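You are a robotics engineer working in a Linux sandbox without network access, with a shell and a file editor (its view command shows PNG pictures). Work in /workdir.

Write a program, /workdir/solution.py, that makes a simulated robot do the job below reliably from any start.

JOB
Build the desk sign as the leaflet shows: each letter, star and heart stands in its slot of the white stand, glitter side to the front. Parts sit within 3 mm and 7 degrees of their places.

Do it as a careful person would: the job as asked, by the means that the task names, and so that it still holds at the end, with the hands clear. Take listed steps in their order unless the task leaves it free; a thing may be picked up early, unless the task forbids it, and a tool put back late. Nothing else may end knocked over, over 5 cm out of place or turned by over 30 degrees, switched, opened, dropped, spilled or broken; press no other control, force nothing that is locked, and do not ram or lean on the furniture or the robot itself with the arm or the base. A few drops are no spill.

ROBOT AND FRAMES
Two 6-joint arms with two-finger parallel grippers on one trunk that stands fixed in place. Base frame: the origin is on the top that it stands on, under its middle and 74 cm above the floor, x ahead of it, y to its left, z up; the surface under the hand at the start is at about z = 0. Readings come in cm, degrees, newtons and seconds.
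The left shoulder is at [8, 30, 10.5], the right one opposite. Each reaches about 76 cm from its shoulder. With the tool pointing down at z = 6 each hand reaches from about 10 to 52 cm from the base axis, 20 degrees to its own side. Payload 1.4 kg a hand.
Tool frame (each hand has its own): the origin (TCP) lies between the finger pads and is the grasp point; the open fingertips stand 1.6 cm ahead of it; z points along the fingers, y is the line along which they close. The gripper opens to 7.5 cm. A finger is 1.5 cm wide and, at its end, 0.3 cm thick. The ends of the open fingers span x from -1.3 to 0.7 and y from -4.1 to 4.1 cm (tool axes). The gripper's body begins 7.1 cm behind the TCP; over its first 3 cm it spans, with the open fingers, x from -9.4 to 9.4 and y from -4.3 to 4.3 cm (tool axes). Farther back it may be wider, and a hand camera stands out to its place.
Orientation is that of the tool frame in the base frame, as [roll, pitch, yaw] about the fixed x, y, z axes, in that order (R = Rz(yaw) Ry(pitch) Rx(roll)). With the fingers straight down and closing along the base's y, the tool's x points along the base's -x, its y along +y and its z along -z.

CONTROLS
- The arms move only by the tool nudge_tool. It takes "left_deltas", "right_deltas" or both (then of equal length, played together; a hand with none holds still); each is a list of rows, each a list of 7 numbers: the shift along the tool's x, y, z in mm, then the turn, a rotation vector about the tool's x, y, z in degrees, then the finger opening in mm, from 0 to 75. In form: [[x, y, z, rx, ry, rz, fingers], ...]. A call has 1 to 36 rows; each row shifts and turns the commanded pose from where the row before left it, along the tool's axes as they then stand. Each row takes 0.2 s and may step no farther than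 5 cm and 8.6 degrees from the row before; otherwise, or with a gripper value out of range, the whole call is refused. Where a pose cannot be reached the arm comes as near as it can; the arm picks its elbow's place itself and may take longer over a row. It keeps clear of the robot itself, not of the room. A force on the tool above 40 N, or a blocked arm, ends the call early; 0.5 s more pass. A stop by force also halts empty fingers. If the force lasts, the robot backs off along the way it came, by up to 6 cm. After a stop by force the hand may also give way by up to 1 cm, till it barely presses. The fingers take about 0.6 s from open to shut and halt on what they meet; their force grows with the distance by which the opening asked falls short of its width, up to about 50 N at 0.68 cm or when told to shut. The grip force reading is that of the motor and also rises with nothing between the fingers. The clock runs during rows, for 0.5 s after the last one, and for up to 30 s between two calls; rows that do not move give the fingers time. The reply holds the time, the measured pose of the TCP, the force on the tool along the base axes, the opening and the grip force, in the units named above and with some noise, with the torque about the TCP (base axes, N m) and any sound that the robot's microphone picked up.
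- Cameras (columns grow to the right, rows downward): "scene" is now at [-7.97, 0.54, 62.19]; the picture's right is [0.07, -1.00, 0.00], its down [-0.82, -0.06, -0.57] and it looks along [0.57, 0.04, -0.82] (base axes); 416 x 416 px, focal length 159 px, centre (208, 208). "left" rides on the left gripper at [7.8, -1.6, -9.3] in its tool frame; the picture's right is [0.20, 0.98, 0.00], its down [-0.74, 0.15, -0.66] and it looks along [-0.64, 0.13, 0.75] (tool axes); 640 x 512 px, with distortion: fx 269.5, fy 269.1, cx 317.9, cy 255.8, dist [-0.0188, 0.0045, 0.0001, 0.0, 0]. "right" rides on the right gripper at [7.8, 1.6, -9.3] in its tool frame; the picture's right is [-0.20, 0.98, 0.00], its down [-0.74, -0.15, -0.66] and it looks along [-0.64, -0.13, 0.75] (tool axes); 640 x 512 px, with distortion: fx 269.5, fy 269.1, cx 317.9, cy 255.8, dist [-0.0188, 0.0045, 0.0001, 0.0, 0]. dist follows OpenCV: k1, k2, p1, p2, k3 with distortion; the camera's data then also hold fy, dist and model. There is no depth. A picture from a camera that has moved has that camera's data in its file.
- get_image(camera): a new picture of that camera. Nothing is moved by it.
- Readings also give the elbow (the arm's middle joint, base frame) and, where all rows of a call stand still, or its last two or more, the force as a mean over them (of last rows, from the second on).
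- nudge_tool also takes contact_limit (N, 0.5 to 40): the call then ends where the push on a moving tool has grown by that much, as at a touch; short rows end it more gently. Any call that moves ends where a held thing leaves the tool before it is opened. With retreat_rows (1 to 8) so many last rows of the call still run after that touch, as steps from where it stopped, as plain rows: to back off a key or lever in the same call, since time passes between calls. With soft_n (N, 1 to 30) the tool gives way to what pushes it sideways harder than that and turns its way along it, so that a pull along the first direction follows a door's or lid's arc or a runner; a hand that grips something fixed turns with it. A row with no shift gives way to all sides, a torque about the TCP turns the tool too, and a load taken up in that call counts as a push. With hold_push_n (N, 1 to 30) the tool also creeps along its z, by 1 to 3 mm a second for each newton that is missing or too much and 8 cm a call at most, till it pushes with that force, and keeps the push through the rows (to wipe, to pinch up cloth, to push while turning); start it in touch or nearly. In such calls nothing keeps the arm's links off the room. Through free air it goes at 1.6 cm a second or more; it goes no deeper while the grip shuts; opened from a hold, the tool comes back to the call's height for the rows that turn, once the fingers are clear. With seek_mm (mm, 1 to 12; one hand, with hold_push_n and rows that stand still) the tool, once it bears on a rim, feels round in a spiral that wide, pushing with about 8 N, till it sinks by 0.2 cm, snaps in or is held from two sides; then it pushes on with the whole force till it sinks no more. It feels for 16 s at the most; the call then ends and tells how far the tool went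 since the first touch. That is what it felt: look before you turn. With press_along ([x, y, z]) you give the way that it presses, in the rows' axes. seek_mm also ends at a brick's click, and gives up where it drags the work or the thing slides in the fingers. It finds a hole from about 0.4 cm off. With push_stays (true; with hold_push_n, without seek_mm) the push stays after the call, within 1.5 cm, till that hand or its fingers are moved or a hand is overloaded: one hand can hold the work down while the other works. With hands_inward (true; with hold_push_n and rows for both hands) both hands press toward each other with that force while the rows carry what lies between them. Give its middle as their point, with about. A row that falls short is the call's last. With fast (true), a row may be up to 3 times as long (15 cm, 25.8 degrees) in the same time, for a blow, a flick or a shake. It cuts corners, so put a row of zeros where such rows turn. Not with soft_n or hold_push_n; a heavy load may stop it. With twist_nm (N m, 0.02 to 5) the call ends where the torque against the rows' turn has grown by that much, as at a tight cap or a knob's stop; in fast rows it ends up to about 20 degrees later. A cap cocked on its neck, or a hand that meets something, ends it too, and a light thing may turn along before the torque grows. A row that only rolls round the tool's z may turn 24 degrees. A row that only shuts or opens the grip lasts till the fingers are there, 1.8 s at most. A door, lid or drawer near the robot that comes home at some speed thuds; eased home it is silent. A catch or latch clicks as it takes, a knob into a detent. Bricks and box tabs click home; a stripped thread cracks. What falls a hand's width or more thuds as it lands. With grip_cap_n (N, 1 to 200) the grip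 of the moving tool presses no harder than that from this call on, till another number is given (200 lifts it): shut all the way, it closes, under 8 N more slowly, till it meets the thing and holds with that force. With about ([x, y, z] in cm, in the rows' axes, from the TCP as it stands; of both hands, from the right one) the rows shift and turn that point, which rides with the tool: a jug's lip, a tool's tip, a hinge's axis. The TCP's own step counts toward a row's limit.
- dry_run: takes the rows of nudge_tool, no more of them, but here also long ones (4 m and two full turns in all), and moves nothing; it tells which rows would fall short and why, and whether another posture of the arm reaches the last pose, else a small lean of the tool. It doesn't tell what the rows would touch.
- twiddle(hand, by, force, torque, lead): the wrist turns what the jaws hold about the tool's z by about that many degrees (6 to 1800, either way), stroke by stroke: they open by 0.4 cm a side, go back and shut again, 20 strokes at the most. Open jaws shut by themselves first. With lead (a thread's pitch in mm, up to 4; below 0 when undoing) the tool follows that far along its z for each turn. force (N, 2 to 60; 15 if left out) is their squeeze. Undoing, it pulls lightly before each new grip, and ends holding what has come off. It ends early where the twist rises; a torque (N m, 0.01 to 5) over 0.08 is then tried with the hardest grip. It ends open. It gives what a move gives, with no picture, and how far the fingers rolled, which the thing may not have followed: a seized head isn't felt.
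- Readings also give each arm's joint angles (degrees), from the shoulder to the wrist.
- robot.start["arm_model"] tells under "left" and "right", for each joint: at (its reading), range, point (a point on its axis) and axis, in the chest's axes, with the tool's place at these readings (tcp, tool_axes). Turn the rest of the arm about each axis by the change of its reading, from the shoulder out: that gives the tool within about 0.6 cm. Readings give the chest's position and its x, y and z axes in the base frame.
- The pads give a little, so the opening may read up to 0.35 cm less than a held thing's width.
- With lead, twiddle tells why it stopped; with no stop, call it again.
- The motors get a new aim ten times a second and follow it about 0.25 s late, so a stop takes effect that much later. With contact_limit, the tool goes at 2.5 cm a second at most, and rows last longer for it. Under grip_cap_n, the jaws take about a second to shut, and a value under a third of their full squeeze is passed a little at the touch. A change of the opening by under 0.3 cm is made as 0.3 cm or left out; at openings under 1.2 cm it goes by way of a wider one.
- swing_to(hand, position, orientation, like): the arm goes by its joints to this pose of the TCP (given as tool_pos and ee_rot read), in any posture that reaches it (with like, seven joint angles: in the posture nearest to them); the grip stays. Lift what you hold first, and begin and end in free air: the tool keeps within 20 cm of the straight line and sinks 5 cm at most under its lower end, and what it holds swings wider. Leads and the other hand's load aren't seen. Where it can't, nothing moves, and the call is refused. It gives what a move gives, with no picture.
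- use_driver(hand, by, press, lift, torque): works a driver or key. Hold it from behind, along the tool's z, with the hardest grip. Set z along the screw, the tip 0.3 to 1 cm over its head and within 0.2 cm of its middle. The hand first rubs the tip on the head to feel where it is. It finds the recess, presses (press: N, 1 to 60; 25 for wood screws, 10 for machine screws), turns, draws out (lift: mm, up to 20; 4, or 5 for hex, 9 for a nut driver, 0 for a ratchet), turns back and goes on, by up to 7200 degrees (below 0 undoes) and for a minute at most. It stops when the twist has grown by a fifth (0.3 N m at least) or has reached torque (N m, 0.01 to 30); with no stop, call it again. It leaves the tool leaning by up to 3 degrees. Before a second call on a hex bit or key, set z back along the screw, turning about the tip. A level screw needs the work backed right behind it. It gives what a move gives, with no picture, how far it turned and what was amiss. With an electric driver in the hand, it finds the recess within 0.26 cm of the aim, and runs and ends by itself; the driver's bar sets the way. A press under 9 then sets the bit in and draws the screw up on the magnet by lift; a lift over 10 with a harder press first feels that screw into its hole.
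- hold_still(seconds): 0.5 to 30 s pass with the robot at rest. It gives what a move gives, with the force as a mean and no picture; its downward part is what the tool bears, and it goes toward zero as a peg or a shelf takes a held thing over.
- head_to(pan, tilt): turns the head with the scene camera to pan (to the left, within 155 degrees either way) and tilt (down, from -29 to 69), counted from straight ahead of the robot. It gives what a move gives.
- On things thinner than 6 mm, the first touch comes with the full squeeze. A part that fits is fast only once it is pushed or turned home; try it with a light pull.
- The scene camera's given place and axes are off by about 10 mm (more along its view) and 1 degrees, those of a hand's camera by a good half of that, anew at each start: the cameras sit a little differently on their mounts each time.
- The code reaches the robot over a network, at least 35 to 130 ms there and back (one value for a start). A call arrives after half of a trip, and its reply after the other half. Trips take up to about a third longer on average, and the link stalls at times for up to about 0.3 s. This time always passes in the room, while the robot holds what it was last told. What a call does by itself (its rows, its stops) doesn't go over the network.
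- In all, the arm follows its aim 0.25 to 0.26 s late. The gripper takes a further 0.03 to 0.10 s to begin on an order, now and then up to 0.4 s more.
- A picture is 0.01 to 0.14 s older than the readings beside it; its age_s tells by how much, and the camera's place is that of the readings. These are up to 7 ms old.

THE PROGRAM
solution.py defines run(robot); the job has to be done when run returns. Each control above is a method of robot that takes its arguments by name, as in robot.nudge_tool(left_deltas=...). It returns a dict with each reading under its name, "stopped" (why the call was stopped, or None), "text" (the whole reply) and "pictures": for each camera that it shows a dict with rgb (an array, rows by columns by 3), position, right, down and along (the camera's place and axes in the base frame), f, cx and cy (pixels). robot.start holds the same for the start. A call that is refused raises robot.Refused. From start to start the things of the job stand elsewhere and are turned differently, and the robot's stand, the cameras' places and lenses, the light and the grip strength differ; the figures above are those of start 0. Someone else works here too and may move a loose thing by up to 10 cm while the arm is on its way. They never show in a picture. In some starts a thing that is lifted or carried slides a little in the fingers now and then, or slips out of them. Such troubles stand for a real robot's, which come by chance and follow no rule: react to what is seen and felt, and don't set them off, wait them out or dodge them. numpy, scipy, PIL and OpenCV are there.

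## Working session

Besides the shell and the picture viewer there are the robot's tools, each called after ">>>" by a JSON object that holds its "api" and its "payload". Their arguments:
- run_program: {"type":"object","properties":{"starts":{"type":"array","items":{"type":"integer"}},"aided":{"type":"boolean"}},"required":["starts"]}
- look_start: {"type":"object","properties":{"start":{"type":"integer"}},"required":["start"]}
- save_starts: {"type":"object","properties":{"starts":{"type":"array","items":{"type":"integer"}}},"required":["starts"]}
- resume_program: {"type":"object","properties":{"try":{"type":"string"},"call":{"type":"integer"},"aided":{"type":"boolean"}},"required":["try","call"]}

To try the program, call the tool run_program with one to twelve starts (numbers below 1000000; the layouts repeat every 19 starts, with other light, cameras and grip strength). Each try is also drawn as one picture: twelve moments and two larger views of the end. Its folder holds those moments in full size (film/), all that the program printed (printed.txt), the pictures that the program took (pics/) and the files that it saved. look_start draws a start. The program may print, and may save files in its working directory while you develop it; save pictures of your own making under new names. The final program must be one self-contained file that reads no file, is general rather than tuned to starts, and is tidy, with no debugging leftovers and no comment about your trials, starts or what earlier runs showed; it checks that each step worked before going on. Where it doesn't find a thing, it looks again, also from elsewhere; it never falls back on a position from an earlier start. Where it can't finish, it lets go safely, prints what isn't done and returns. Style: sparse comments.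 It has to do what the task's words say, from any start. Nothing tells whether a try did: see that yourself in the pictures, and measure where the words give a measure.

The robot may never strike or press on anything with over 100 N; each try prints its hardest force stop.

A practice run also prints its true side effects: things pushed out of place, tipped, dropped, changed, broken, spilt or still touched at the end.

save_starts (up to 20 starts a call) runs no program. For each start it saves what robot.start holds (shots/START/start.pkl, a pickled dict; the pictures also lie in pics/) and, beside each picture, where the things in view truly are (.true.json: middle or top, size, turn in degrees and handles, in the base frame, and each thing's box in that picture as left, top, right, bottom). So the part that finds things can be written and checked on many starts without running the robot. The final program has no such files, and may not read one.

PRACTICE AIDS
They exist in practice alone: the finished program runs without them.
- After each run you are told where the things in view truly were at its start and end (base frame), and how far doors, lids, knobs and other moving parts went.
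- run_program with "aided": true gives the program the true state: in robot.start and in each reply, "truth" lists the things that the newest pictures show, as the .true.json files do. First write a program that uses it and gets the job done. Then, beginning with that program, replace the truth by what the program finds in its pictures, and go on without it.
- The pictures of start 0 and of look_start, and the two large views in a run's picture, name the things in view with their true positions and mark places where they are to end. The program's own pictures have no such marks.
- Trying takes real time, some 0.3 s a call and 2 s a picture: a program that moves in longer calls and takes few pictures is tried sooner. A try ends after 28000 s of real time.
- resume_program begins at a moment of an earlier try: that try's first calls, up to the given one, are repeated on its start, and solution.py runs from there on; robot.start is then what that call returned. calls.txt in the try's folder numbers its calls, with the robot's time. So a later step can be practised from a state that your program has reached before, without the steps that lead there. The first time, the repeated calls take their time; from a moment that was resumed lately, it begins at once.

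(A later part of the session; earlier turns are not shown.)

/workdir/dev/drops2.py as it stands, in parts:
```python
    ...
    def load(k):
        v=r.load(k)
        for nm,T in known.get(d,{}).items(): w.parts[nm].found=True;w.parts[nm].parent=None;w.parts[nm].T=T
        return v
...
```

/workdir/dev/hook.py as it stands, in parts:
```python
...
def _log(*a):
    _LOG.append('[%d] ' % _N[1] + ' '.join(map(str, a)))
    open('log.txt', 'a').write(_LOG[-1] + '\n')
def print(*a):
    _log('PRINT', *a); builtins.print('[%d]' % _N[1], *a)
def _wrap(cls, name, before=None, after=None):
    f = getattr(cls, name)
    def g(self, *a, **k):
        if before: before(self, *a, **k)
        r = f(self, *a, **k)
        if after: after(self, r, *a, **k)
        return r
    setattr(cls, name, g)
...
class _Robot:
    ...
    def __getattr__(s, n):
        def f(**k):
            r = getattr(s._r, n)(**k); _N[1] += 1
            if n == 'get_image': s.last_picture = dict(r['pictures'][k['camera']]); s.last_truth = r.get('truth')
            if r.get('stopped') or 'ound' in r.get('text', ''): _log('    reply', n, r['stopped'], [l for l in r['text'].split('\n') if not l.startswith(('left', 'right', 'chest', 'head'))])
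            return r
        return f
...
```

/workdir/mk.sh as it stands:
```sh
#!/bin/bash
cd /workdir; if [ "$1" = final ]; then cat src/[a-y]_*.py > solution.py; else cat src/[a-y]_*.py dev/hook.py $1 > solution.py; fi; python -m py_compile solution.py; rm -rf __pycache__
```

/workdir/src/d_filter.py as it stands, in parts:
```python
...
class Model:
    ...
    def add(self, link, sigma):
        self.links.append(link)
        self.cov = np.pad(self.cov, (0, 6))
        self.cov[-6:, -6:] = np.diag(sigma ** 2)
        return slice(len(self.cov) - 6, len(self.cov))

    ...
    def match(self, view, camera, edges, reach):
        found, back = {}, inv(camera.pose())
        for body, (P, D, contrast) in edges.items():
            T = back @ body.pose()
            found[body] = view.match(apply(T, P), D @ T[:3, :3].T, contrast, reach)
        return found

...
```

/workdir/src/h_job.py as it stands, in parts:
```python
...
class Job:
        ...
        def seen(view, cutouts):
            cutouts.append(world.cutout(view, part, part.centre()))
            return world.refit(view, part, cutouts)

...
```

```bash
cd /workdir && cat > dev/x5.py <<'EOF'

_ARM = {}
_RNG = []
def _after_pick(j, r, p, h, *a):
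    if not _RNG: _RNG.append(np.random.default_rng(int(abs(h.robot.start['left_tool_pos'][0]) * 100 + abs(h.robot.start['right_tool_pos'][1]) * 1000)))
    if p not in _ARM and _RNG[0].uniform() < _P: _ARM['hand'] = h.name
    _ARM[p] = 1
_P = .4
_wrap(Job, 'pick', None, _after_pick)
def _nudge(s, **k):
    rows = k.get(_ARM.get('hand', '') + '_deltas')
    if rows and len(rows) >= 8:
        i = int(_RNG[0].uniform(.2, 1) * (len(rows) - 5)); _ARM.pop('hand')
        for r in rows[i:i + 4]: r[6] = 17.0
        _log('FORCED DROP')
    return _Robot.__getattr__(s, 'nudge_tool')(**k)
_Robot.nudge_tool = _nudge
def _loose_truth(w, view):
    things = getattr(view, 'truth', None)
    if not things: return
    things = things['things'] if isinstance(things, dict) else things
    for p in w.parts.values():
        if p.spot is None and p.parent is None and np.any(p.T[:3, 3]):
            key = {'red star': 'star', 'blue star': 'star', 'heart': 'heart'}.get(p.name, p.name.lower() + ' letter')
            cand = [o for o in things if o['name'].endswith(' ' + key) and (o['tilt'] > 4 or key != 'star')]
            txt = cand and str([cand[0][k] for k in ('centre', 'tilt', 'yaw', 'foot_top_z')])
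            if cand and txt != _ARM.get('txt'): _ARM['txt'] = txt; _log('  TRUE', p.name, txt)
_wrap(World, 'see', None, lambda w, v, *a: _loose_truth(w, v))
EOF
./mk.sh dev/x5.py
```

```text
(no output)
```

>>> {"api": "run_program", "payload": {"starts": [114,115,116,117], "aided": true}}

```text
start 114: the program ran to its end; ended at 1821 s after 810 calls; force stops 0; side effects: none; picture: runs/018_start114/film.png
truly, at the start (base frame, cm): sign stand middle [32.0, 4.2, 3.9], turned -90.0 degrees; standing star middle [29.0, -21.7, 4.1], turned -90.0 degrees; standing v letter middle [38.0, -25.3, 4.0], turned -90.0 degrees; standing o letter middle [29.0, -28.9, 4.2], turned -90.0 degrees; standing t letter middle [29.0, 30.1, 4.0], turned 90.0 degrees; standing e letter middle [38.0, 40.5, 4.0], turned -90.0 degrees; standing star middle [38.0, 33.7, 4.1], turned -90.0 degrees; standing u letter middle [38.0, 26.9, 4.1], turned 90.0 degrees; standing s letter middle [38.0, -18.5, 4.1], turned 90.0 degrees; standing a letter middle [29.0, 37.3, 4.1], turned -90.0 degrees; standing heart middle [38.0, -32.1, 3.9], turned -90.0 degrees; letter holder middle [33.5, 33.7, 1.7], turned -90.0 degrees; letter holder middle [33.5, -25.3, 1.7], turned -90.0 degrees; work board middle [39.0, 4.2, 0.4], turned -90.0 degrees; sign leaflet middle [67.8, 0.7, 13.3], turned -90.0 degrees
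truly, at the end (base frame, cm): sign stand middle [32.0, 4.2, 3.9], turned -90.0 degrees; standing star middle [34.4, 17.2, 8.6], turned -90.0 degrees; standing v letter middle [34.4, 12.0, 8.5], turned -90.0 degrees; standing o letter middle [34.4, 6.8, 8.7], turned -90.0 degrees; standing t letter middle [34.4, 1.6, 8.5], turned -89.0 degrees; standing e letter middle [34.4, -3.6, 8.5], turned -90.0 degrees; standing star middle [55.3, 10.9, 2.8], turned -88.0 degrees; standing u letter middle [32.8, 22.0, 2.6], turned 166.0 degrees; standing s letter middle [29.3, 6.8, 4.6], turned 90.0 degrees; standing a letter middle [29.3, 1.6, 4.6], turned -90.0 degrees; standing heart middle [29.3, -3.6, 4.4], turned -89.0 degrees; letter holder middle [33.6, -25.3, 1.7], turned -90.0 degrees; letter holder middle [33.7, 33.7, 1.7], turned -90.0 degrees; work board middle [39.0, 4.2, 0.4], turned -90.0 degrees
[30] Looking again: the V has slipped out.
[232] Looking again: the blue star has slipped out.
[248] Looking again: no way was found to take up the blue star.
[260] Looking again: no way was found to take up the blue star.
[272] Looking again: no way was found to take up the blue star.
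[284] Looking again: no way was found to take up the blue star.
[296] Looking again: no way was found to take up the blue star.
[312] Looking again: the U has slipped out.
[328] Looking again: no way was found to take up the U.
[342] Looking again: no way was found to take up the U.
[372] Looking again: no way was found to take up the U.
[490] Looking again: the U was not found.
[520] Looking again: the S has slipped out.
[658] Looking again: the A has slipped out.
[810] Not done: blue star, U.
[810] real 1502 cpu 223 {'survey': 15, 'pick': 11, 'recover': 13, 'gather': 3, 'inspect': 7, 'pass': 4, 'land': 24, 'confirm': 2}

start 115: the program ran to its end; ended at 1322 s after 688 calls; force stops 0; side effects: none; picture: runs/018_start115/film.png
truly, at the start (base frame, cm): sign stand middle [30.8, 13.9, 3.8], turned -34.0 degrees; standing star middle [29.0, -11.7, 4.1], turned -90.0 degrees; standing v letter middle [38.0, -15.3, 4.0], turned -90.0 degrees; standing o letter middle [29.0, -18.9, 4.2], turned -90.0 degrees; standing t letter middle [29.0, 40.1, 4.0], turned 90.0 degrees; standing e letter middle [38.0, 50.5, 4.0], turned -90.0 degrees; standing star middle [38.0, 43.7, 4.1], turned -90.0 degrees; standing u letter middle [38.0, 36.9, 4.1], turned 90.0 degrees; standing s letter middle [38.0, -8.5, 4.1], turned 90.0 degrees; standing a letter middle [29.0, 47.3, 4.1], turned -90.0 degrees; standing heart middle [38.0, -22.1, 3.9], turned -90.0 degrees; letter holder middle [33.5, 43.7, 1.7], turned -90.0 degrees; letter holder middle [33.5, -15.3, 1.7], turned -90.0 degrees; work board middle [39.0, 14.2, 0.4], turned -90.0 degrees
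truly, at the end (base frame, cm): sign stand middle [30.9, 13.9, 3.8], turned -34.0 degrees; standing star middle [21.5, 23.2, 8.4], turned -34.0 degrees; standing v letter middle [25.8, 20.3, 8.4], turned -34.0 degrees; standing o letter middle [30.1, 17.3, 8.6], turned -34.0 degrees; standing t letter middle [34.4, 14.4, 8.5], turned -34.0 degrees; standing e letter middle [38.7, 11.5, 8.5], turned -34.0 degrees; standing star middle [43.0, 8.5, 8.6], turned -34.0 degrees; standing u letter middle [23.0, 16.0, 4.4], turned -34.0 degrees; standing s letter middle [27.2, 13.1, 4.5], turned -34.0 degrees; standing a letter middle [31.5, 10.2, 4.5], turned -34.0 degrees; standing heart middle [35.8, 7.2, 4.4], turned -34.0 degrees; letter holder middle [33.8, 43.7, 1.7], turned -89.0 degrees; letter holder middle [33.9, -15.3, 1.7], turned -90.0 degrees; work board middle [39.0, 14.2, 0.4], turned -90.0 degrees; sign leaflet middle [67.5, 14.2, 13.3], turned -90.0 degrees
[163] Looking again: the T has slipped out.
[688] The sign is built.
[688] real 1361 cpu 125 {'survey': 2, 'pick': 15, 'inspect': 13, 'land': 44, 'recover': 1, 'gather': 1, 'pass': 5, 'confirm': 1}

start 116: the program ran to its end; ended at 617 s after 254 calls; force stops 0; side effects: none; picture: runs/018_start116/film.png
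truly, at the start (base frame, cm): sign stand middle [27.0, 9.2, 3.9], turned -90.0 degrees; standing star middle [24.0, -16.7, 4.1], turned -90.0 degrees; standing v letter middle [33.0, -20.3, 4.0], turned -90.0 degrees; standing o letter middle [24.0, -23.9, 4.2], turned -90.0 degrees; standing t letter middle [24.0, 35.1, 4.0], turned 90.0 degrees; standing e letter middle [33.0, 45.5, 4.0], turned -90.0 degrees; standing star middle [33.0, 38.7, 4.1], turned -90.0 degrees; standing u letter middle [33.0, 31.9, 4.1], turned 90.0 degrees; standing s letter middle [33.0, -13.5, 4.1], turned 90.0 degrees; standing heart middle [33.0, -27.1, 3.9], turned -90.0 degrees; letter holder middle [28.5, 38.7, 1.7], turned -90.0 degrees; letter holder middle [28.5, -20.3, 1.7], turned -90.0 degrees; work board middle [34.0, 9.2, 0.4], turned -90.0 degrees; sign leaflet middle [62.9, 10.6, 13.3], turned -90.0 degrees
truly, at the end (base frame, cm): sign stand middle [27.0, 9.2, 3.9], turned -90.0 degrees; standing star middle [24.0, -16.7, 4.1], turned -90.0 degrees; standing v letter middle [29.4, 17.0, 8.5], turned -89.0 degrees; standing o letter middle [29.4, 11.8, 8.7], turned -90.0 degrees; standing t letter middle [15.0, 25.8, 1.1], turned -109.0 degrees; standing e letter middle [33.0, 45.5, 4.0], turned -90.0 degrees; standing star middle [33.0, 38.7, 4.1], turned -90.0 degrees; standing u letter middle [33.0, 31.9, 4.1], turned 90.0 degrees; standing s letter middle [33.0, -13.5, 4.1], turned 90.0 degrees; standing a letter middle [24.0, 42.3, 4.1], turned -90.0 degrees; standing heart middle [33.0, -27.1, 3.9], turned -90.0 degrees; letter holder middle [28.5, 38.7, 1.7], turned -90.0 degrees; work board middle [34.0, 9.2, 0.4], turned -90.0 degrees; letter holder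 middle [28.5, -20.3, 1.7], turned -90.0 degrees; sign leaflet middle [62.9, 10.6, 13.3], turned -90.0 degrees
[84] Looking again: the T has slipped out.
[103] Looking again: no free path for the right hand.
[121] Looking again: no free path for the right hand.
[151] Looking again: the right hand didn't get to the T.
[165] Looking again: no way was found to take up the T.
[254] Not done: red star, T, E, blue star, U, S, A, heart.
[254] ^^^^^^^^^
  File "solution.py", line 2204, in g
    r = f(self, *a, **k)
  File "solution.py", line 1861, in examine
    cutouts.append(world.cutout(view, part, place))
                   ~~~~~~~~~~~~^^^^^^^^^^^^^^^^^^^
  File "solution.py", line 1295, in cutout
    return Cutout(view, *self.unforeseen(view, part), place)
  File "solution.py", line 643, in __init__
    soft = cv2.GaussianBlur(np.where(hidden, 0.3 * odd, odd), (0, 0), 0.3 * view.f / self.scale)
cv2.error: OpenCV(4.12.0) /io/opencv/modules/imgproc/src/smooth.dispatch.cpp:293: error: (-215:Assertion failed) ksize.width > 0 && ksize.width % 2 == 1 && ksize.height > 0 && ksize.height % 2 == 1 in function 'createGaussianKernels'


[254] real 474 cpu 102 {'survey': 6, 'pick': 3, 'land': 4, 'recover': 5, 'gather': 3}

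start 117: the program ran to its end; ended at 2453 s after 969 calls; force stops 0; side effects: none; picture: runs/018_start117/film.png
truly, at the start (base frame, cm): sign stand middle [32.0, 4.2, 3.9], turned -90.0 degrees; standing star middle [29.0, -21.7, 4.1], turned -90.0 degrees; standing v letter middle [38.0, -25.3, 4.0], turned -90.0 degrees; standing o letter middle [29.0, -28.9, 4.2], turned -90.0 degrees; standing t letter middle [29.0, 30.1, 4.0], turned 90.0 degrees; standing e letter middle [38.0, 40.5, 4.0], turned -90.0 degrees; standing star middle [38.0, 33.7, 4.1], turned -90.0 degrees; standing u letter middle [38.0, 26.9, 4.1], turned 90.0 degrees; standing s letter middle [38.0, -18.5, 4.1], turned 90.0 degrees; standing a letter middle [29.0, 37.3, 4.1], turned -90.0 degrees; standing heart middle [38.0, -32.1, 3.9], turned -90.0 degrees; letter holder middle [33.5, 33.7, 1.7], turned -90.0 degrees; letter holder middle [33.5, -25.3, 1.7], turned -90.0 degrees; work board middle [39.0, 4.2, 0.4], turned -90.0 degrees; sign leaflet middle [68.2, 1.0, 13.3], turned -90.0 degrees
truly, at the end (base frame, cm): sign stand middle [32.0, 4.2, 3.9], turned -90.0 degrees; standing star middle [34.4, 17.2, 8.6], turned -90.0 degrees; standing v letter middle [34.4, 12.0, 8.5], turned -90.0 degrees; standing o letter middle [34.4, 6.8, 8.7], turned -90.0 degrees; standing t letter middle [34.4, 1.6, 8.5], turned -90.0 degrees; standing e letter middle [34.4, -3.6, 8.5], turned -90.0 degrees; standing u letter middle [29.3, 12.0, 4.6], turned -90.0 degrees; standing s letter middle [29.3, 6.8, 4.6], turned -90.0 degrees; standing a letter middle [29.3, 1.6, 4.6], turned -90.0 degrees; standing heart middle [29.3, -3.6, 4.4], turned -90.0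 degrees; letter holder middle [33.7, -25.3, 1.7], turned -89.0 degrees; letter holder middle [33.5, 33.7, 1.7], turned -90.0 degrees; work board middle [39.0, 4.2, 0.4], turned -90.0 degrees
[106] Looking again: the E has slipped out.
[216] Looking again: the red star has slipped out.
[309] Looking again: the blue star has slipped out.
[390] Looking again: the blue star isn't where it was.
[527] Looking again: the blue star was not found.
[656] Looking again: the blue star was not found.
[785] Looking again: the blue star was not found.
[899] Looking again: the heart has slipped out.
[969] Not done: blue star.
[969] real 1816 cpu 295 {'survey': 9, 'pick': 11, 'land': 22, 'recover': 7, 'gather': 3, 'inspect': 5, 'pass': 2, 'confirm': 2}
```

```bash
cd /workdir && grep -v "foot\|settled\|  v[0-9]" runs/018_start114/log.txt | sed 's/  */ /g; s/array//g' | cut -c1-150 | awk '{n=substr($1,2)+0} (n>=225 && n<=262) || (n>=305 && n<=375) || (n>=515 && n<=660) || n>790'
```

```text
[228] closed 1.15 [ 1.84 -0.31 1.25 0.12 0.05 -0.31]
[231] PLACE blue star 5 0
[231] FORCED DROP
[232] PRINT Looking again: the blue star has slipped out.
[232] SURVEY [np.False_, np.False_, np.False_]
[237] RECOVER blue star [33.6 -8.36 15.66]
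[238] TRUE blue star [[55.3, 10.9, 2.8], 83, -88.0, [0.3, 5.3]]
[238] examine [56.77 11.32 0.79]
[248] examined True (([55.06, 10.93, 2.59]), ([ 0.99, -0.01, 0.14]), None)
[248] PRINT Looking again: no way was found to take up the blue star.
[248] SURVEY [np.False_, np.False_, np.False_]
[251] RECOVER blue star [55.06 10.93 2.59]
[252] examine [56.68 11.35 0.78]
[260] examined True (([55.02, 11.02, 2.6 ]), ([ 0.99, -0.02, 0.14]), None)
[260] PRINT Looking again: no way was found to take up the blue star.
[260] SURVEY [np.False_, np.False_, np.False_]
[307] closed 1.15 [ 0.43 -1.52 1.85 0.23 0.03 -0.15]
[310] PLACE U 6 0
[310] FORCED DROP
[312] PRINT Looking again: the U has slipped out.
[312] SURVEY [np.False_, np.False_, np.False_]
[317] RECOVER U [28.5 12.63 15.83]
[318] TRUE U [[32.8, 22.0, 2.6], 92, 166.0, [0.6, 4.5]]
[318] examine [31.79 22.95 1.7 ]
[320] TRUE blue star [[55.3, 10.9, 2.8], 83, -88.0, [0.3, 5.3]]
[320] TRUE U [[32.8, 22.0, 2.6], 92, 166.0, [0.6, 4.5]]
[322] TRUE blue star [[55.3, 10.9, 2.8], 83, -88.0, [0.3, 5.3]]
[322] TRUE U [[32.8, 22.0, 2.6], 92, 166.0, [0.6, 4.5]]
[325] TRUE blue star [[55.3, 10.9, 2.8], 83, -88.0, [0.3, 5.3]]
[325] TRUE U [[32.8, 22.0, 2.6], 92, 166.0, [0.6, 4.5]]
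[328] TRUE blue star [[55.3, 10.9, 2.8], 83, -88.0, [0.3, 5.3]]
[328] TRUE U [[32.8, 22.0, 2.6], 92, 166.0, [0.6, 4.5]]
[328] examined True (([32.13, 22.57, 2.38]), ([-0.88, 0.48, -0.07]), None)
[328] PRINT Looking again: no way was found to take up the U.
[328] SURVEY [np.False_, np.False_, np.False_]
[331] RECOVER U [32.13 22.57 2.38]
[332] TRUE blue star [[55.3, 10.9, 2.8], 83, -88.0, [0.3, 5.3]]
[332] TRUE U [[32.8, 22.0, 2.6], 92, 166.0, [0.6, 4.5]]
[332] examine [31.76 22.9 1.69]
[334] TRUE blue star [[55.3, 10.9, 2.8], 83, -88.0, [0.3, 5.3]]
[334] TRUE U [[32.8, 22.0, 2.6], 92, 166.0, [0.6, 4.5]]
[336] TRUE blue star [[55.3, 10.9, 2.8], 83, -88.0, [0.3, 5.3]]
[336] TRUE U [[32.8, 22.0, 2.6], 92, 166.0, [0.6, 4.5]]
[339] TRUE blue star [[55.3, 10.9, 2.8], 83, -88.0, [0.3, 5.3]]
[339] TRUE U [[32.8, 22.0, 2.6], 92, 166.0, [0.6, 4.5]]
[342] TRUE blue star [[55.3, 10.9, 2.8], 83, -88.0, [0.3, 5.3]]
[342] TRUE U [[32.8, 22.0, 2.6], 92, 166.0, [0.6, 4.5]]
[342] examined True (([32.07, 22.58, 2.34]), ([-0.89, 0.45, -0.05]), None)
[342] PRINT Looking again: no way was found to take up the U.
[342] SURVEY [np.False_, np.False_, np.False_]
[345] RECOVER U [32.07 22.58 2.34]
[346] TRUE blue star [[55.3, 10.9, 2.8], 83, -88.0, [0.3, 5.3]]
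[346] TRUE U [[32.8, 22.0, 2.6], 92, 166.0, [0.6, 4.5]]
[346] examine [31.85 22.87 1.72]
[348] TRUE blue star [[55.3, 10.9, 2.8], 83, -88.0, [0.3, 5.3]]
[348] TRUE U [[32.8, 22.0, 2.6], 92, 166.0, [0.6, 4.5]]
[350] TRUE blue star [[55.3, 10.9, 2.8], 83, -88.0, [0.3, 5.3]]
[350] TRUE U [[32.8, 22.0, 2.6], 92, 166.0, [0.6, 4.5]]
[353] TRUE blue star [[55.3, 10.9, 2.8], 83, -88.0, [0.3, 5.3]]
[353] TRUE U [[32.8, 22.0, 2.6], 92, 166.0, [0.6, 4.5]]
[356] TRUE blue star [[55.3, 10.9, 2.8], 83, -88.0, [0.3, 5.3]]
[356] TRUE U [[32.8, 22.0, 2.6], 92, 166.0, [0.6, 4.5]]
[356] examined False False
[356] examine [12.98 38.57 0.94]
[358] TRUE blue star [[55.3, 10.9, 2.8], 83, -88.0, [0.3, 5.3]]
[358] TRUE U [[32.8, 22.0, 2.6], 92, 166.0, [0.6, 4.5]]
[358] examined False False
[358] examine [56.59 11.44 0.73]
[360] TRUE blue star [[55.3, 10.9, 2.8], 83, -88.0, [0.3, 5.3]]
[360] TRUE U [[32.8, 22.0, 2.6], 92, 166.0, [0.6, 4.5]]
[363] TRUE blue star [[55.3, 10.9, 2.8], 83, -88.0, [0.3, 5.3]]
[363] TRUE U [[32.8, 22.0, 2.6], 92, 166.0, [0.6, 4.5]]
[366] TRUE blue star [[55.3, 10.9, 2.8], 83, -88.0, [0.3, 5.3]]
[366] TRUE U [[32.8, 22.0, 2.6], 92, 166.0, [0.6, 4.5]]
[369] TRUE blue star [[55.3, 10.9, 2.8], 83, -88.0, [0.3, 5.3]]
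[369] TRUE U [[32.8, 22.0, 2.6], 92, 166.0, [0.6, 4.5]]
[372] TRUE blue star [[55.3, 10.9, 2.8], 83, -88.0, [0.3, 5.3]]
[372] TRUE U [[32.8, 22.0, 2.6], 92, 166.0, [0.6, 4.5]]
[372] examined True (([54.89, 11.13, 2.26]), ([-0.99, -0.13, -0.08]), None)
[372] PRINT Looking again: no way was found to take up the U.
[372] SURVEY [np.False_, np.False_, np.False_]
[375] RECOVER U [54.89 11.13 2.26]
[515] closed 1.15 [ 1.16 0.51 0.46 -0.13 0.3 0.04]
[516] TRUE blue star [[55.3, 10.9, 2.8], 83, -88.0, [0.3, 5.3]]
[516] TRUE U [[32.8, 22.0, 2.6], 92, 166.0, [0.6, 4.5]]
[518] TRUE blue star [[55.3, 10.9, 2.8], 83, -88.0, [0.3, 5.3]]
[518] TRUE U [[32.8, 22.0, 2.6], 92, 166.0, [0.6, 4.5]]
[518] PLACE S 7 0
[518] FORCED DROP
[520] PRINT Looking again: the S has slipped out.
[520] SURVEY [np.False_, np.False_, np.False_]
[525] RECOVER S [28.65 7.08 15.7 ]
[526] TRUE blue star [[55.3, 10.9, 2.8], 83, -88.0, [0.3, 5.3]]
[526] TRUE U [[32.8, 22.0, 2.6], 92, 166.0, [0.6, 4.5]]
[526] TRUE S [[34.7, -15.2, 2.8], 63, 157.0, [0.6, 5.0]]
[526] examine [31.79 22.9 1.71]
[528] TRUE blue star [[55.3, 10.9, 2.8], 83, -88.0, [0.3, 5.3]]
[528] TRUE U [[32.8, 22.0, 2.6], 92, 166.0, [0.6, 4.5]]
[528] TRUE S [[34.7, -15.2, 2.8], 63, 157.0, [0.6, 5.0]]
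[531] TRUE blue star [[55.3, 10.9, 2.8], 83, -88.0, [0.3, 5.3]]
[531] TRUE U [[32.8, 22.0, 2.6], 92, 166.0, [0.6, 4.5]]
[531] TRUE S [[34.7, -15.2, 2.8], 63, 157.0, [0.6, 5.0]]
[534] TRUE blue star [[55.3, 10.9, 2.8], 83, -88.0, [0.3, 5.3]]
[534] TRUE U [[32.8, 22.0, 2.6], 92, 166.0, [0.6, 4.5]]
[534] TRUE S [[34.7, -15.2, 2.8], 63, 157.0, [0.6, 5.0]]
[537] TRUE blue star [[55.3, 10.9, 2.8], 83, -88.0, [0.3, 5.3]]
[537] TRUE U [[32.8, 22.0, 2.6], 92, 166.0, [0.6, 4.5]]
[537] TRUE S [[34.7, -15.2, 2.8], 63, 157.0, [0.6, 5.0]]
[537] examined False False
[537] examine [28.65 7.08 2. ]
[540] TRUE blue star [[55.3, 10.9, 2.8], 83, -88.0, [0.3, 5.3]]
[540] TRUE U [[32.8, 22.0, 2.6], 92, 166.0, [0.6, 4.5]]
[540] TRUE S [[34.7, -15.2, 2.8], 63, 157.0, [0.6, 5.0]]
[543] TRUE blue star [[55.3, 10.9, 2.8], 83, -88.0, [0.3, 5.3]]
[543] TRUE U [[32.8, 22.0, 2.6], 92, 166.0, [0.6, 4.5]]
[543] TRUE S [[34.7, -15.2, 2.8], 63, 157.0, [0.6, 5.0]]
[545] TRUE blue star [[55.3, 10.9, 2.8], 83, -88.0, [0.3, 5.3]]
[545] TRUE U [[32.8, 22.0, 2.6], 92, 166.0, [0.6, 4.5]]
[545] TRUE S [[34.7, -15.2, 2.8], 63, 157.0, [0.6, 5.0]]
[548] TRUE blue star [[55.3, 10.9, 2.8], 83, -88.0, [0.3, 5.3]]
[548] TRUE U [[32.8, 22.0, 2.6], 92, 166.0, [0.6, 4.5]]
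[548] TRUE S [[34.7, -15.2, 2.8], 63, 157.0, [0.6, 5.0]]
[548] examined False False
[548] examine [ 33.66 -14.64 2.34]
[551] TRUE blue star [[55.3, 10.9, 2.8], 83, -88.0, [0.3, 5.3]]
[551] TRUE U [[32.8, 22.0, 2.6], 92, 166.0, [0.6, 4.5]]
[551] TRUE S [[34.7, -15.2, 2.8], 63, 157.0, [0.6, 5.0]]
[553] TRUE blue star [[55.3, 10.9, 2.8], 83, -88.0, [0.3, 5.3]]
[553] TRUE U [[32.8, 22.0, 2.6], 92, 166.0, [0.6, 4.5]]
[553] TRUE S [[34.7, -15.2, 2.8], 63, 157.0, [0.6, 5.0]]
[556] TRUE blue star [[55.3, 10.9, 2.8], 83, -88.0, [0.3, 5.3]]
[556] TRUE U [[32.8, 22.0, 2.6], 92, 166.0, [0.6, 4.5]]
[556] TRUE S [[34.7, -15.2, 2.8], 63, 157.0, [0.6, 5.0]]
[559] TRUE blue star [[55.3, 10.9, 2.8], 83, -88.0, [0.3, 5.3]]
[559] TRUE U [[32.8, 22.0, 2.6], 92, 166.0, [0.6, 4.5]]
[559] TRUE S [[34.7, -15.2, 2.8], 63, 157.0, [0.6, 5.0]]
[561] TRUE blue star [[55.3, 10.9, 2.8], 83, -88.0, [0.3, 5.3]]
[561] TRUE U [[32.8, 22.0, 2.6], 92, 166.0, [0.6, 4.5]]
[561] TRUE S [[34.7, -15.2, 2.8], 63, 157.0, [0.6, 5.0]]
[561] examined True (([ 33.64, -14.72, 2.44]), ([0.09, 0.95, 0.31]), None)
[561] GATHER S right at [0.1 1.54 4.58] way [-0. -1. -0.09] w 3.2 5.2 t=987
[561] close in right at [0.1 1.54 4.58] way [-0. -1. -0.09] w 3.2 [ 33.64 -14.72 2.44]
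[563] TRUE blue star [[55.3, 10.9, 2.8], 83, -88.0, [0.3, 5.3]]
[563] TRUE U [[32.8, 22.0, 2.6], 92, 166.0, [0.6, 4.5]]
[563] TRUE S [[34.7, -15.2, 2.8], 63, 157.0, [0.6, 5.0]]
[565] TRUE blue star [[55.3, 10.9, 2.8], 83, -88.0, [0.3, 5.3]]
[565] TRUE U [[32.8, 22.0, 2.6], 92, 166.0, [0.6, 4.5]]
[565] TRUE S [[34.7, -15.2, 2.8], 63, 157.0, [0.6, 5.0]]
[568] TRUE blue star [[55.3, 10.9, 2.8], 83, -88.0, [0.3, 5.3]]
[568] TRUE U [[32.8, 22.0, 2.6], 92, 166.0, [0.6, 4.5]]
[568] TRUE S [[34.7, -15.2, 2.8], 63, 157.0, [0.6, 5.0]]
[571] closed 3.07 [ 1.11 1.18 1.35 -0.31 -0.08 -0.25]
[573] TRUE blue star [[55.3, 10.9, 2.8], 83, -88.0, [0.3, 5.3]]
[573] TRUE U [[32.8, 22.0, 2.6], 92, 166.0, [0.6, 4.5]]
[573] INSPECT True
[575] TRUE blue star [[55.3, 10.9, 2.8], 83, -88.0, [0.3, 5.3]]
[575] TRUE U [[32.8, 22.0, 2.6], 92, 166.0, [0.6, 4.5]]
[575] refit False [0. 0. 0. 0. 0. 0.]
[577] TRUE blue star [[55.3, 10.9, 2.8], 83, -88.0, [0.3, 5.3]]
[577] TRUE U [[32.8, 22.0, 2.6], 92, 166.0, [0.6, 4.5]]
[577] refit False [0. 0. 0. 0. 0. 0.]
[579] TRUE blue star [[55.3, 10.9, 2.8], 83, -88.0, [0.3, 5.3]]
[579] TRUE U [[32.8, 22.0, 2.6], 92, 166.0, [0.6, 4.5]]
[579] refit True [ 22.51 -1.25 3.73 -9.86 -24.88 -0.03]
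[581] TRUE blue star [[55.3, 10.9, 2.8], 83, -88.0, [0.3, 5.3]]
[581] TRUE U [[32.8, 22.0, 2.6], 92, 166.0, [0.6, 4.5]]
[582] TRUE blue star [[55.3, 10.9, 2.8], 83, -88.0, [0.3, 5.3]]
[582] TRUE U [[32.8, 22.0, 2.6], 92, 166.0, [0.6, 4.5]]
[583] PASS S right t=1033
[585] TRUE blue star [[55.3, 10.9, 2.8], 83, -88.0, [0.3, 5.3]]
[585] TRUE U [[32.8, 22.0, 2.6], 92, 166.0, [0.6, 4.5]]
[587] TRUE blue star [[55.3, 10.9, 2.8], 83, -88.0, [0.3, 5.3]]
[587] TRUE U [[32.8, 22.0, 2.6], 92, 166.0, [0.6, 4.5]]
[587] close in left at [-0.68 0. 0.88] way [ 0.97 0. -0.26] w 1.2 [34.69 3.4 21.75]
[589] TRUE blue star [[55.3, 10.9, 2.8], 83, -88.0, [0.3, 5.3]]
[589] TRUE U [[32.8, 22.0, 2.6], 92, 166.0, [0.6, 4.5]]
[593] TRUE blue star [[55.3, 10.9, 2.8], 83, -88.0, [0.3, 5.3]]
[593] TRUE U [[32.8, 22.0, 2.6], 92, 166.0, [0.6, 4.5]]
[595] closed 1.15 [ 1.33 -0.39 0.87 -0.36 0.49 -0.3 ]
[598] INSPECT True
[599] TRUE blue star [[55.3, 10.9, 2.8], 83, -88.0, [0.3, 5.3]]
[599] TRUE U [[32.8, 22.0, 2.6], 92, 166.0, [0.6, 4.5]]
[601] TRUE blue star [[55.3, 10.9, 2.8], 83, -88.0, [0.3, 5.3]]
[601] TRUE U [[32.8, 22.0, 2.6], 92, 166.0, [0.6, 4.5]]
[601] refit True [ 0.95 -0.03 0.76 -0. -5.52 -0.02]
[603] TRUE blue star [[55.3, 10.9, 2.8], 83, -88.0, [0.3, 5.3]]
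[603] TRUE U [[32.8, 22.0, 2.6], 92, 166.0, [0.6, 4.5]]
[604] TRUE blue star [[55.3, 10.9, 2.8], 83, -88.0, [0.3, 5.3]]
[604] TRUE U [[32.8, 22.0, 2.6], 92, 166.0, [0.6, 4.5]]
[605] PASS S left t=1090
[607] TRUE blue star [[55.3, 10.9, 2.8], 83, -88.0, [0.3, 5.3]]
[607] TRUE U [[32.8, 22.0, 2.6], 92, 166.0, [0.6, 4.5]]
[609] TRUE blue star [[55.3, 10.9, 2.8], 83, -88.0, [0.3, 5.3]]
[609] TRUE U [[32.8, 22.0, 2.6], 92, 166.0, [0.6, 4.5]]
[609] close in right at [0. 0. 4.4] way [ 0. 0. -1.] w 1.2 [27.44 8.81 21.75]
[611] TRUE blue star [[55.3, 10.9, 2.8], 83, -88.0, [0.3, 5.3]]
[611] TRUE U [[32.8, 22.0, 2.6], 92, 166.0, [0.6, 4.5]]
[614] TRUE blue star [[55.3, 10.9, 2.8], 83, -88.0, [0.3, 5.3]]
[614] TRUE U [[32.8, 22.0, 2.6], 92, 166.0, [0.6, 4.5]]
[618] closed 1.15 [ 2.45 0.38 2.93 0.49 -0.27 0.17]
[621] INSPECT True
[622] TRUE blue star [[55.3, 10.9, 2.8], 83, -88.0, [0.3, 5.3]]
[622] TRUE U [[32.8, 22.0, 2.6], 92, 166.0, [0.6, 4.5]]
[624] TRUE blue star [[55.3, 10.9, 2.8], 83, -88.0, [0.3, 5.3]]
[624] TRUE U [[32.8, 22.0, 2.6], 92, 166.0, [0.6, 4.5]]
[624] refit False [0. 0. 0. 0. 0. 0.]
[626] TRUE blue star [[55.3, 10.9, 2.8], 83, -88.0, [0.3, 5.3]]
[626] TRUE U [[32.8, 22.0, 2.6], 92, 166.0, [0.6, 4.5]]
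[626] refit True [-0.98 0. 2.2 0.05 -1.17 0.04]
[628] TRUE blue star [[55.3, 10.9, 2.8], 83, -88.0, [0.3, 5.3]]
[628] TRUE U [[32.8, 22.0, 2.6], 92, 166.0, [0.6, 4.5]]
[629] TRUE blue star [[55.3, 10.9, 2.8], 83, -88.0, [0.3, 5.3]]
[629] TRUE U [[32.8, 22.0, 2.6], 92, 166.0, [0.6, 4.5]]
[630] PLACE S 7 0
[632] TRUE blue star [[55.3, 10.9, 2.8], 83, -88.0, [0.3, 5.3]]
[632] TRUE U [[32.8, 22.0, 2.6], 92, 166.0, [0.6, 4.5]]
[634] TRUE blue star [[55.3, 10.9, 2.8], 83, -88.0, [0.3, 5.3]]
[634] TRUE U [[32.8, 22.0, 2.6], 92, 166.0, [0.6, 4.5]]
[636] TRUE blue star [[55.3, 10.9, 2.8], 83, -88.0, [0.3, 5.3]]
[636] TRUE U [[32.8, 22.0, 2.6], 92, 166.0, [0.6, 4.5]]
[645] TRUE blue star [[55.3, 10.9, 2.8], 83, -88.0, [0.3, 5.3]]
[645] TRUE U [[32.8, 22.0, 2.6], 92, 166.0, [0.6, 4.5]]
[645] seated [-0.24 0.29 0.09 0.01 -0.25 -3.27]
[645] PICK A left 0 15 from 18 t=1191
[648] TRUE blue star [[55.3, 10.9, 2.8], 83, -88.0, [0.3, 5.3]]
[648] TRUE U [[32.8, 22.0, 2.6], 92, 166.0, [0.6, 4.5]]
[650] TRUE blue star [[55.3, 10.9, 2.8], 83, -88.0, [0.3, 5.3]]
[650] TRUE U [[32.8, 22.0, 2.6], 92, 166.0, [0.6, 4.5]]
[653] TRUE blue star [[55.3, 10.9, 2.8], 83, -88.0, [0.3, 5.3]]
[653] TRUE U [[32.8, 22.0, 2.6], 92, 166.0, [0.6, 4.5]]
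[654] closed 1.15 [ 0.66 -0.39 0.6 -0.05 0.19 -0.21]
[655] TRUE blue star [[55.3, 10.9, 2.8], 83, -88.0, [0.3, 5.3]]
[655] TRUE U [[32.8, 22.0, 2.6], 92, 166.0, [0.6, 4.5]]
[657] TRUE blue star [[55.3, 10.9, 2.8], 83, -88.0, [0.3, 5.3]]
[657] TRUE U [[32.8, 22.0, 2.6], 92, 166.0, [0.6, 4.5]]
[657] PLACE A 8 0
[657] FORCED DROP
[658] PRINT Looking again: the A has slipped out.
[658] SURVEY [np.False_, np.False_, np.False_]
[792] TRUE blue star [[55.3, 10.9, 2.8], 83, -88.0, [0.3, 5.3]]
[792] TRUE U [[32.8, 22.0, 2.6], 92, 166.0, [0.6, 4.5]]
[794] TRUE blue star [[55.3, 10.9, 2.8], 83, -88.0, [0.3, 5.3]]
[794] TRUE U [[32.8, 22.0, 2.6], 92, 166.0, [0.6, 4.5]]
[796] TRUE blue star [[55.3, 10.9, 2.8], 83, -88.0, [0.3, 5.3]]
[796] TRUE U [[32.8, 22.0, 2.6], 92, 166.0, [0.6, 4.5]]
[803] TRUE blue star [[55.3, 10.9, 2.8], 83, -88.0, [0.3, 5.3]]
[803] TRUE U [[32.8, 22.0, 2.6], 92, 166.0, [0.6, 4.5]]
[803] seated [-0.21 0.11 -0.08 0.03 -0.12 0.32]
[803] AUDIT
[803] CONFIRM O
[806] TRUE blue star [[55.3, 10.9, 2.8], 83, -88.0, [0.3, 5.3]]
[806] TRUE U [[32.8, 22.0, 2.6], 92, 166.0, [0.6, 4.5]]
[806] CONFIRM heart
[808] TRUE blue star [[55.3, 10.9, 2.8], 83, -88.0, [0.3, 5.3]]
[808] TRUE U [[32.8, 22.0, 2.6], 92, 166.0, [0.6, 4.5]]
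[808] audited [-0.7 0.4 -0.1] [-0.7 0. -0.1] [-0.5 -0.5 -0. ] [-0.1 0.6 -0.1] [-0.6 -0.1 0.2] [-0.9 1.2 -1.5] [-1.1 0.2 -0.7] [-1. -0.3 -0.5]
[810] PRINT Not done: blue star, U.
[810] PRINT real 1502 cpu 223 {'survey': 15, 'pick': 11, 'recover': 13, 'gather': 3, 'inspect': 7, 'pass': 4, 'land': 24, 'confirm': 2}
```

View /workdir/runs/018_start114/film.png

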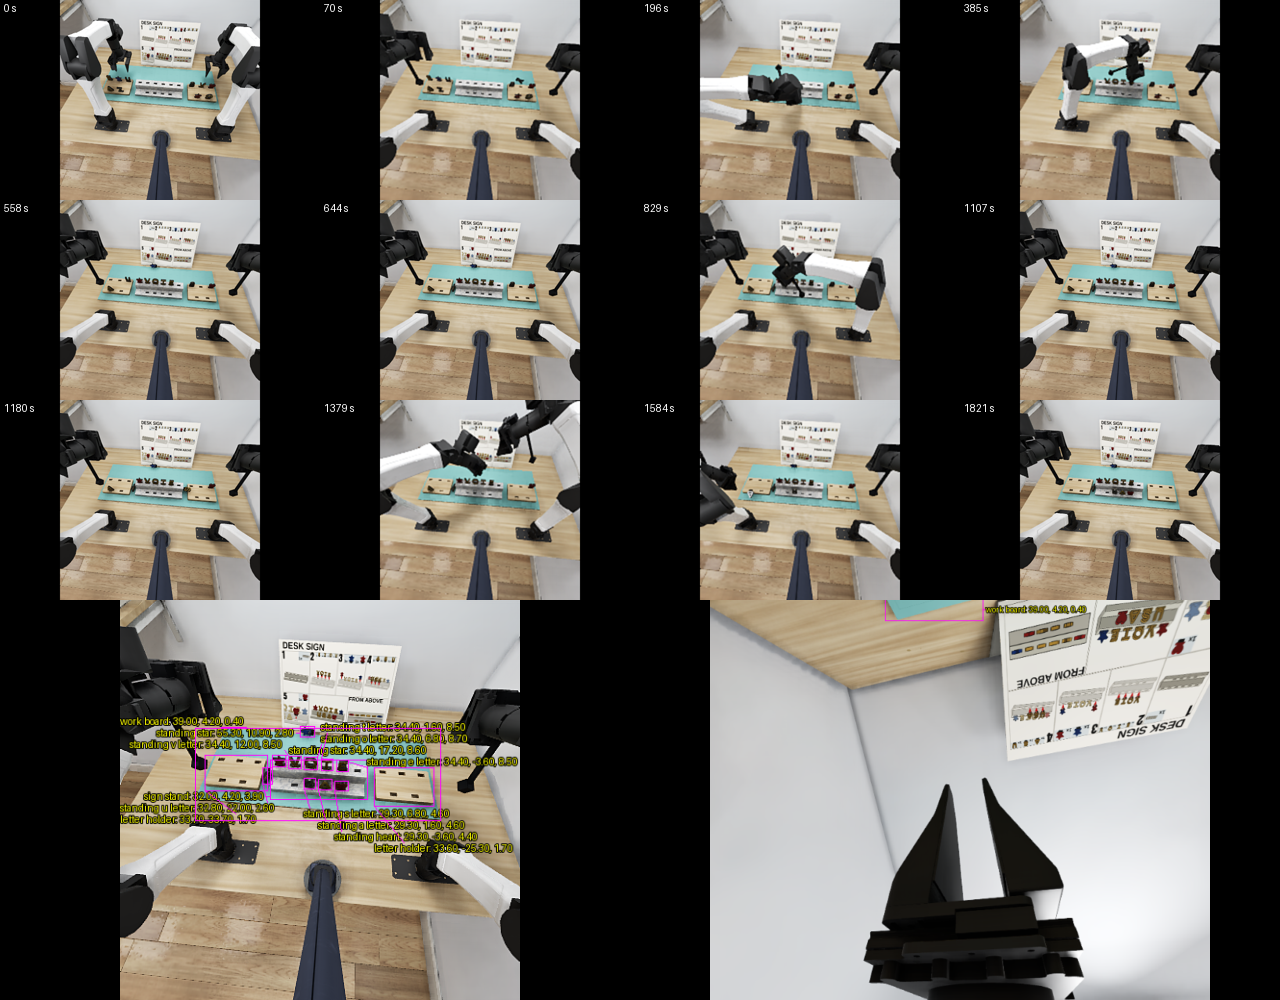

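```bash
cd /workdir && cat > dev/ev.py <<'EOF'
import sys,glob,re
d=glob.glob('/workdir/runs/*'+sys.argv[1])[0];a,b=int(sys.argv[2]),int(sys.argv[3]);keep=sys.argv[4] if len(sys.argv)>4 else '';seen=set();out=[]
for l in open(d+'/log.txt'):
    m=re.match(r'\[(\d+)\] +(.*)',l)
    if not m: continue
    n,t=int(m[1]),m[2]
    if t.startswith('TRUE'):
        if t in seen: continue
        seen.add(t)
    if not a<=n<=b or t.startswith(('settled','SURVEY','identified','find')) or (t.startswith('foot') and 'f' not in keep) or (re.match(r'v\d',t) and 'v' not in keep): continue
    t=re.sub(r'boa:\S+ ?|hol:\S+ ?|array|cmd-read.*F|PRINT |Looking again: |\| grip.*?sd \[.*?\]| t=\d+','',t);t=re.sub(r'-?\d+\.\d\d',lambda m:m[0] if abs(float(m[0]))<1.01 else '%.1f'%float(m[0]),t)
    out.append('%d %s'%(n,re.sub(r'\s+',' ',re.sub(r'[(),]',' ',t)).replace('[ ','[').replace(' ]',']')[:120]))
print('\n'.join(out))
EOF
python dev/ev.py 018_start116 82 175; echo; python dev/ev.py 018_start117 305 420; python - <<'EOF'
import json
for s in (0,1,2,4,5,6):
    t=json.load(open(f'/workdir/shots/{s}/pics/000_scene.true.json'))['things']
    b=[o for o in t if o['name']=='work board'][0]
    print([(o['centre'][0]-b['centre'][0],o['centre'][1]-b['centre'][1],o['size'],o['yaw']) for o in t if 'leaflet' in o['name']])
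EOF
```

```text
82 PLACE T 3 0
82 FORCED DROP
84 the T has slipped out.
89 RECOVER T [30.2 6.5 15.2]
90 TRUE T [[15.0 25.8 1.1] 80 -109.0 [0.0 2.1]]
90 examine [15.4 25.7 0.99]
103 examined True [15.7 25.8 0.84] [-0.16 -0.98 0.08] None 
103 GATHER T right at [0.35 -1.8 3.6] way [-0.24 0.94 -0.24] w 5.5 6.7
103 close in right at [0.35 -1.8 3.6] way [-0.24 0.94 -0.24] w 5.5 [15.7 25.8 0.84]
103 no free path for the right hand.
105 RECOVER T [15.7 25.8 0.84]
106 examine [15.4 25.8 1.0]
119 examined True [15.6 25.8 0.83] [-0.21 -0.97 0.1] None 
119 GATHER T right at [0. -1.5 5.1] way [-0.02 1. -0.08] w 3.4 5.4
119 close in right at [0. -1.5 5.1] way [-0.02 1. -0.08] w 3.4 [15.6 25.8 0.83]
121 no free path for the right hand.
125 RECOVER T [15.6 25.8 0.81]
126 examine [15.3 25.7 0.99]
139 examined True [15.6 25.8 0.76] [-0.25 -0.97 0.07] None 
139 GATHER T right at [0.01 -1.7 5.1] way [-0.02 1. -0.08] w 3.4 4.6
139 close in right at [0.01 -1.7 5.1] way [-0.02 1. -0.08] w 3.4 [15.6 25.8 0.76]
143 !! None [0.23 -2.2 -5.4 4.5 0.3 -0.12] []
145 !! None [0.58 -6.4 -2.9 5.0 1.1 0.26] []
146 !! None [1. -6.8 -3.7 5.9 2.0 0.22] []
147 !! None [1.2 -6.5 -4.2 5.0 2.3 0.9] []
148 !! None [1.3 -15.4 -3.3 13.0 2.3 0.95] []
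150 !! None [1.3 -15.4 -3.2 12.9 2.3 0.94] []
151 !! None [1.2 -14.1 -3.6 13.1 2.3 0.99] []
151 the right hand didn't get to the T.
152 !! None [1.3 11.5 -28.9 26.0 2.1 0.78] []
154 !! None [59.4 42.6 -36.1 17.7 -10.9 -35.7] []
155 RECOVER T [15.6 25.8 0.72]
156 examine [15.2 25.8 0.96]
160 !! None [15.5 -13.5 1.6 36.8 -8.5 -31.8] []
162 !! None [17.4 -9.5 -0.46 40.5 -2.7 -33.6] []
164 !! None [25.1 -12.5 10.9 24.1 8.2 -14.5] []
165 examined True [15.7 26.0 0.64] [-0.28 -0.94 0.18] None 
165 no way was found to take up the T.
166 !! None [25.0 -13.4 15.7 20.0 8.1 -14.4] []
167 !! None [85.1 61.3 -43.0 42.7 -26.5 -61.5] []
169 !! None [42.8 -11.5 21. 22.4 -4.8 -38.8] []
171 !! None [40.0 -16.6 23.2 20.3 -12.8 -38.8] []
173 !! None [28.3 48.0 -55.1 26.2 -32.8 -45.0] []

305 closed 1.1 [2.0 -0.34 1.1 -0.23 0.27 -0.05]
308 PLACE blue star 5 0
308 FORCED DROP
309 the blue star has slipped out.
314 RECOVER blue star [34.0 -8.7 15.4]
315 TRUE blue star [[38.9 -5.3 3.2] 116 51.0 [0.1 6.3]]
315 examine [14.1 -34.9 1.]
317 examined False False
317 examine [34.0 -8.7 2.]
329 examined False False
329 examine [13.6 36.3 0.95]
332 examined False False
334 examine [33.8 -12.2 2.1]
345 examined False False
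345 examine [26.1 -1.1 2.6]
355 examined False False
358 examine [28.3 -10.6 3.0]
368 examined False False
368 examine [26.9 -33.2 2.3]
370 examined False False
373 examine [39.0 -6.4 1.8]
386 examined True [38.5 -6.0 2.] [0.58 0.81 0.1] None 
386 GATHER blue star right at [0.38 1.4 2.9] way [-0.34 -0.94 -0.] w 5.7 7.5
386 close in right at [0.38 1.4 2.9] way [-0.34 -0.94 -0.] w 5.7 [38.5 -6.0 2.]
390 the blue star isn't where it was.
393 RECOVER blue star [38.5 -6.0 2.]
394 examine [14.1 -35.0 1.]
396 examined False False
396 examine [38.5 -6.0 2.]
408 examined False False
408 examine [13.7 36.3 0.95]
411 examined False False
413 examine [33.8 -12.2 2.2]
[(28.799999999999997, -3.5, [42.0, 19.3, 26.5], -90.0)]
[]
[(28.9, 1.4000000000000004, [42.0, 19.3, 26.5], -90.0)]
[(28.799999999999997, 0.10000000000000142, [42.0, 19.3, 26.5], -92.0)]
[(29.0, -1.5999999999999996, [42.0, 19.3, 26.5], -89.0)]
[(28.6, 1.9000000000000004, [42.0, 19.3, 26.5], -91.0)]
```

```bash
cd /workdir && python dev/ev.py 018_start115 160 470 | grep -v "closed\|seated"
```

```text
162 PLACE T 3 0
162 FORCED DROP
163 the T has slipped out.
168 RECOVER T [34.8 14.0 15.3]
169 TRUE T [[29.6 25.8 1.4] 90 89.0 [0.8 2.0]]
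169 examine [31.9 26.0 1.6]
177 examined True [29.8 25.4 1.3] [0. -1. 0.02] None 
177 GATHER T left at [-0. -1.4 0.98] way [0. 0.98 0.17] w 3.6 5.6
177 close in left at [-0. -1.4 0.98] way [0. 0.98 0.17] w 3.6 [29.8 25.4 1.3]
188 INSPECT True
190 refit True [1.1 -0.29 -0.2 -0.86 -0.16 0.23]
190 PASS T left
194 close in right at [0. 0. 3.7] way [0.09 -0. -1.] w 1.2 [28.1 -3.7 21.0]
206 INSPECT True
209 refit True [-0.58 -0.02 1.9 -0.01 0.81 -0.02]
213 PLACE T 14 0
228 PICK T left 0 30 from 14
241 PASS T left
245 close in right at [-0. -1.2 1.0] way [0. 0.98 0.17] w 3.6 [34.1 2.3 20.9]
257 INSPECT True
258 refit True [-0.56 -1.6 0.01 -0.42 0.15 0.84]
258 PASS T right
262 close in left at [0. 0. 3.7] way [-0.09 0. -1.] w 1.2 [29.5 -9.2 22.9]
273 INSPECT True
276 refit True [0.27 0. 2.4 -0.01 -0.02 0.]
280 PLACE T 3 0
293 PICK E left 1 5 from 15
304 PLACE E 19 1
320 PICK E left 0 15 from 19
331 PLACE E 4 0
344 PICK red star left 0 15 from 13
355 PASS red star left
359 close in right at [-0. -1.4 0.89] way [0. 0.94 0.34] w 3.6 [27.7 3.9 17.2]
371 INSPECT True
373 refit True [-1.1 -2.6 0.92 -0.24 4.8 -1.3]
373 PASS red star right
377 close in left at [0. 0. 3.7] way [-0.17 0. -0.98] w 1.2 [33.3 5.1 18.9]
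388 INSPECT True
391 refit True [-1.1 -0.01 1.9 0.02 -0.52 -0.05]
395 PLACE red star 0 0
404 !! None [-0.05 -1.5 -2.8 2.8 0.36 -0.09] []
405 !! None [0.07 -1.8 -4.4 4.7 0.34 -0.07] []
406 INSPECT True
410 refit True [-1.7 0.21 -7.7 0.26 1. 0.]
414 PLACE red star 0 0
430 PICK blue star left 0 10 from 16
441 PLACE blue star 5 0
445 INSPECT True
449 refit True [0.63 0.17 0.85 0.18 0.36 0.03]
453 PLACE blue star 5 0
468 PICK U left 0 15 from 17
```

```bash
cd /workdir/dev && grep -n "v[0-9][0-9][0-9]" ../runs/018_start117/log.txt | awk -F'[][]' '$2>=372 && $2<=392' | cut -d' ' -f1-5 | tr '\n' ';'; grep "v[0-9][0-9][0-9]" ../runs/018_start116/log.txt | awk -F'[][]' '$2>=139 && $2<=157' | cut -d' ' -f1-5 | tr '\n' ';';  grep "v[0-9][0-9][0-9]" ../runs/018_start115/log.txt | awk -F'[][]' '($2>=238 && $2<=241) || ($2>=353 && $2<=355)' | cut -d' ' -f1-5 | tr '\n' ';'; ls ../runs/018_start116/film; sed -n 140,156p ../runs/018_start116/calls.txt | tr '\n' ';'
```

```text
293:[373]   v136 left;295:[376]   v137 right;296:[379]   v138 left;297:[382]   v139 right;298:[382]   v139 right;299:[384]   v140 right;300:[384]   v140 right;301:[386]   v141 right;305:[388]   v142 right;306:[390]   v143 right;[139]   v050 right;[142]   v051 right;[144]   v052 right;[149]   v053 right;[155]   v054 scene;[156]   v055 scene;[239]   v083 left;[241]   v084 left;[353]   v123 left;[355]   v124 left;00_0s.png
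01_31s.png
02_67s.png
03_105s.png
04_160s.png
05_207s.png
06_271s.png
07_344s.png
08_406s.png
09_454s.png
10_550s.png
11_617s.png
140 360.8 s nudge_tool;141 361.8 s nudge_tool;142 361.9 s get_image;143 364.6 s nudge_tool;144 364.7 s get_image;145 365.8 s nudge_tool;146 366.6 s nudge_tool;147 369.7 s nudge_tool;148 370.6 s nudge_tool;149 370.7 s get_image;150 372.6 s nudge_tool;151 373.9 s nudge_tool;152 377.3 s nudge_tool;153 381.5 s nudge_tool;154 384.5 s nudge_tool;155 384.7 s get_image;156 385.0 s get_image;
```

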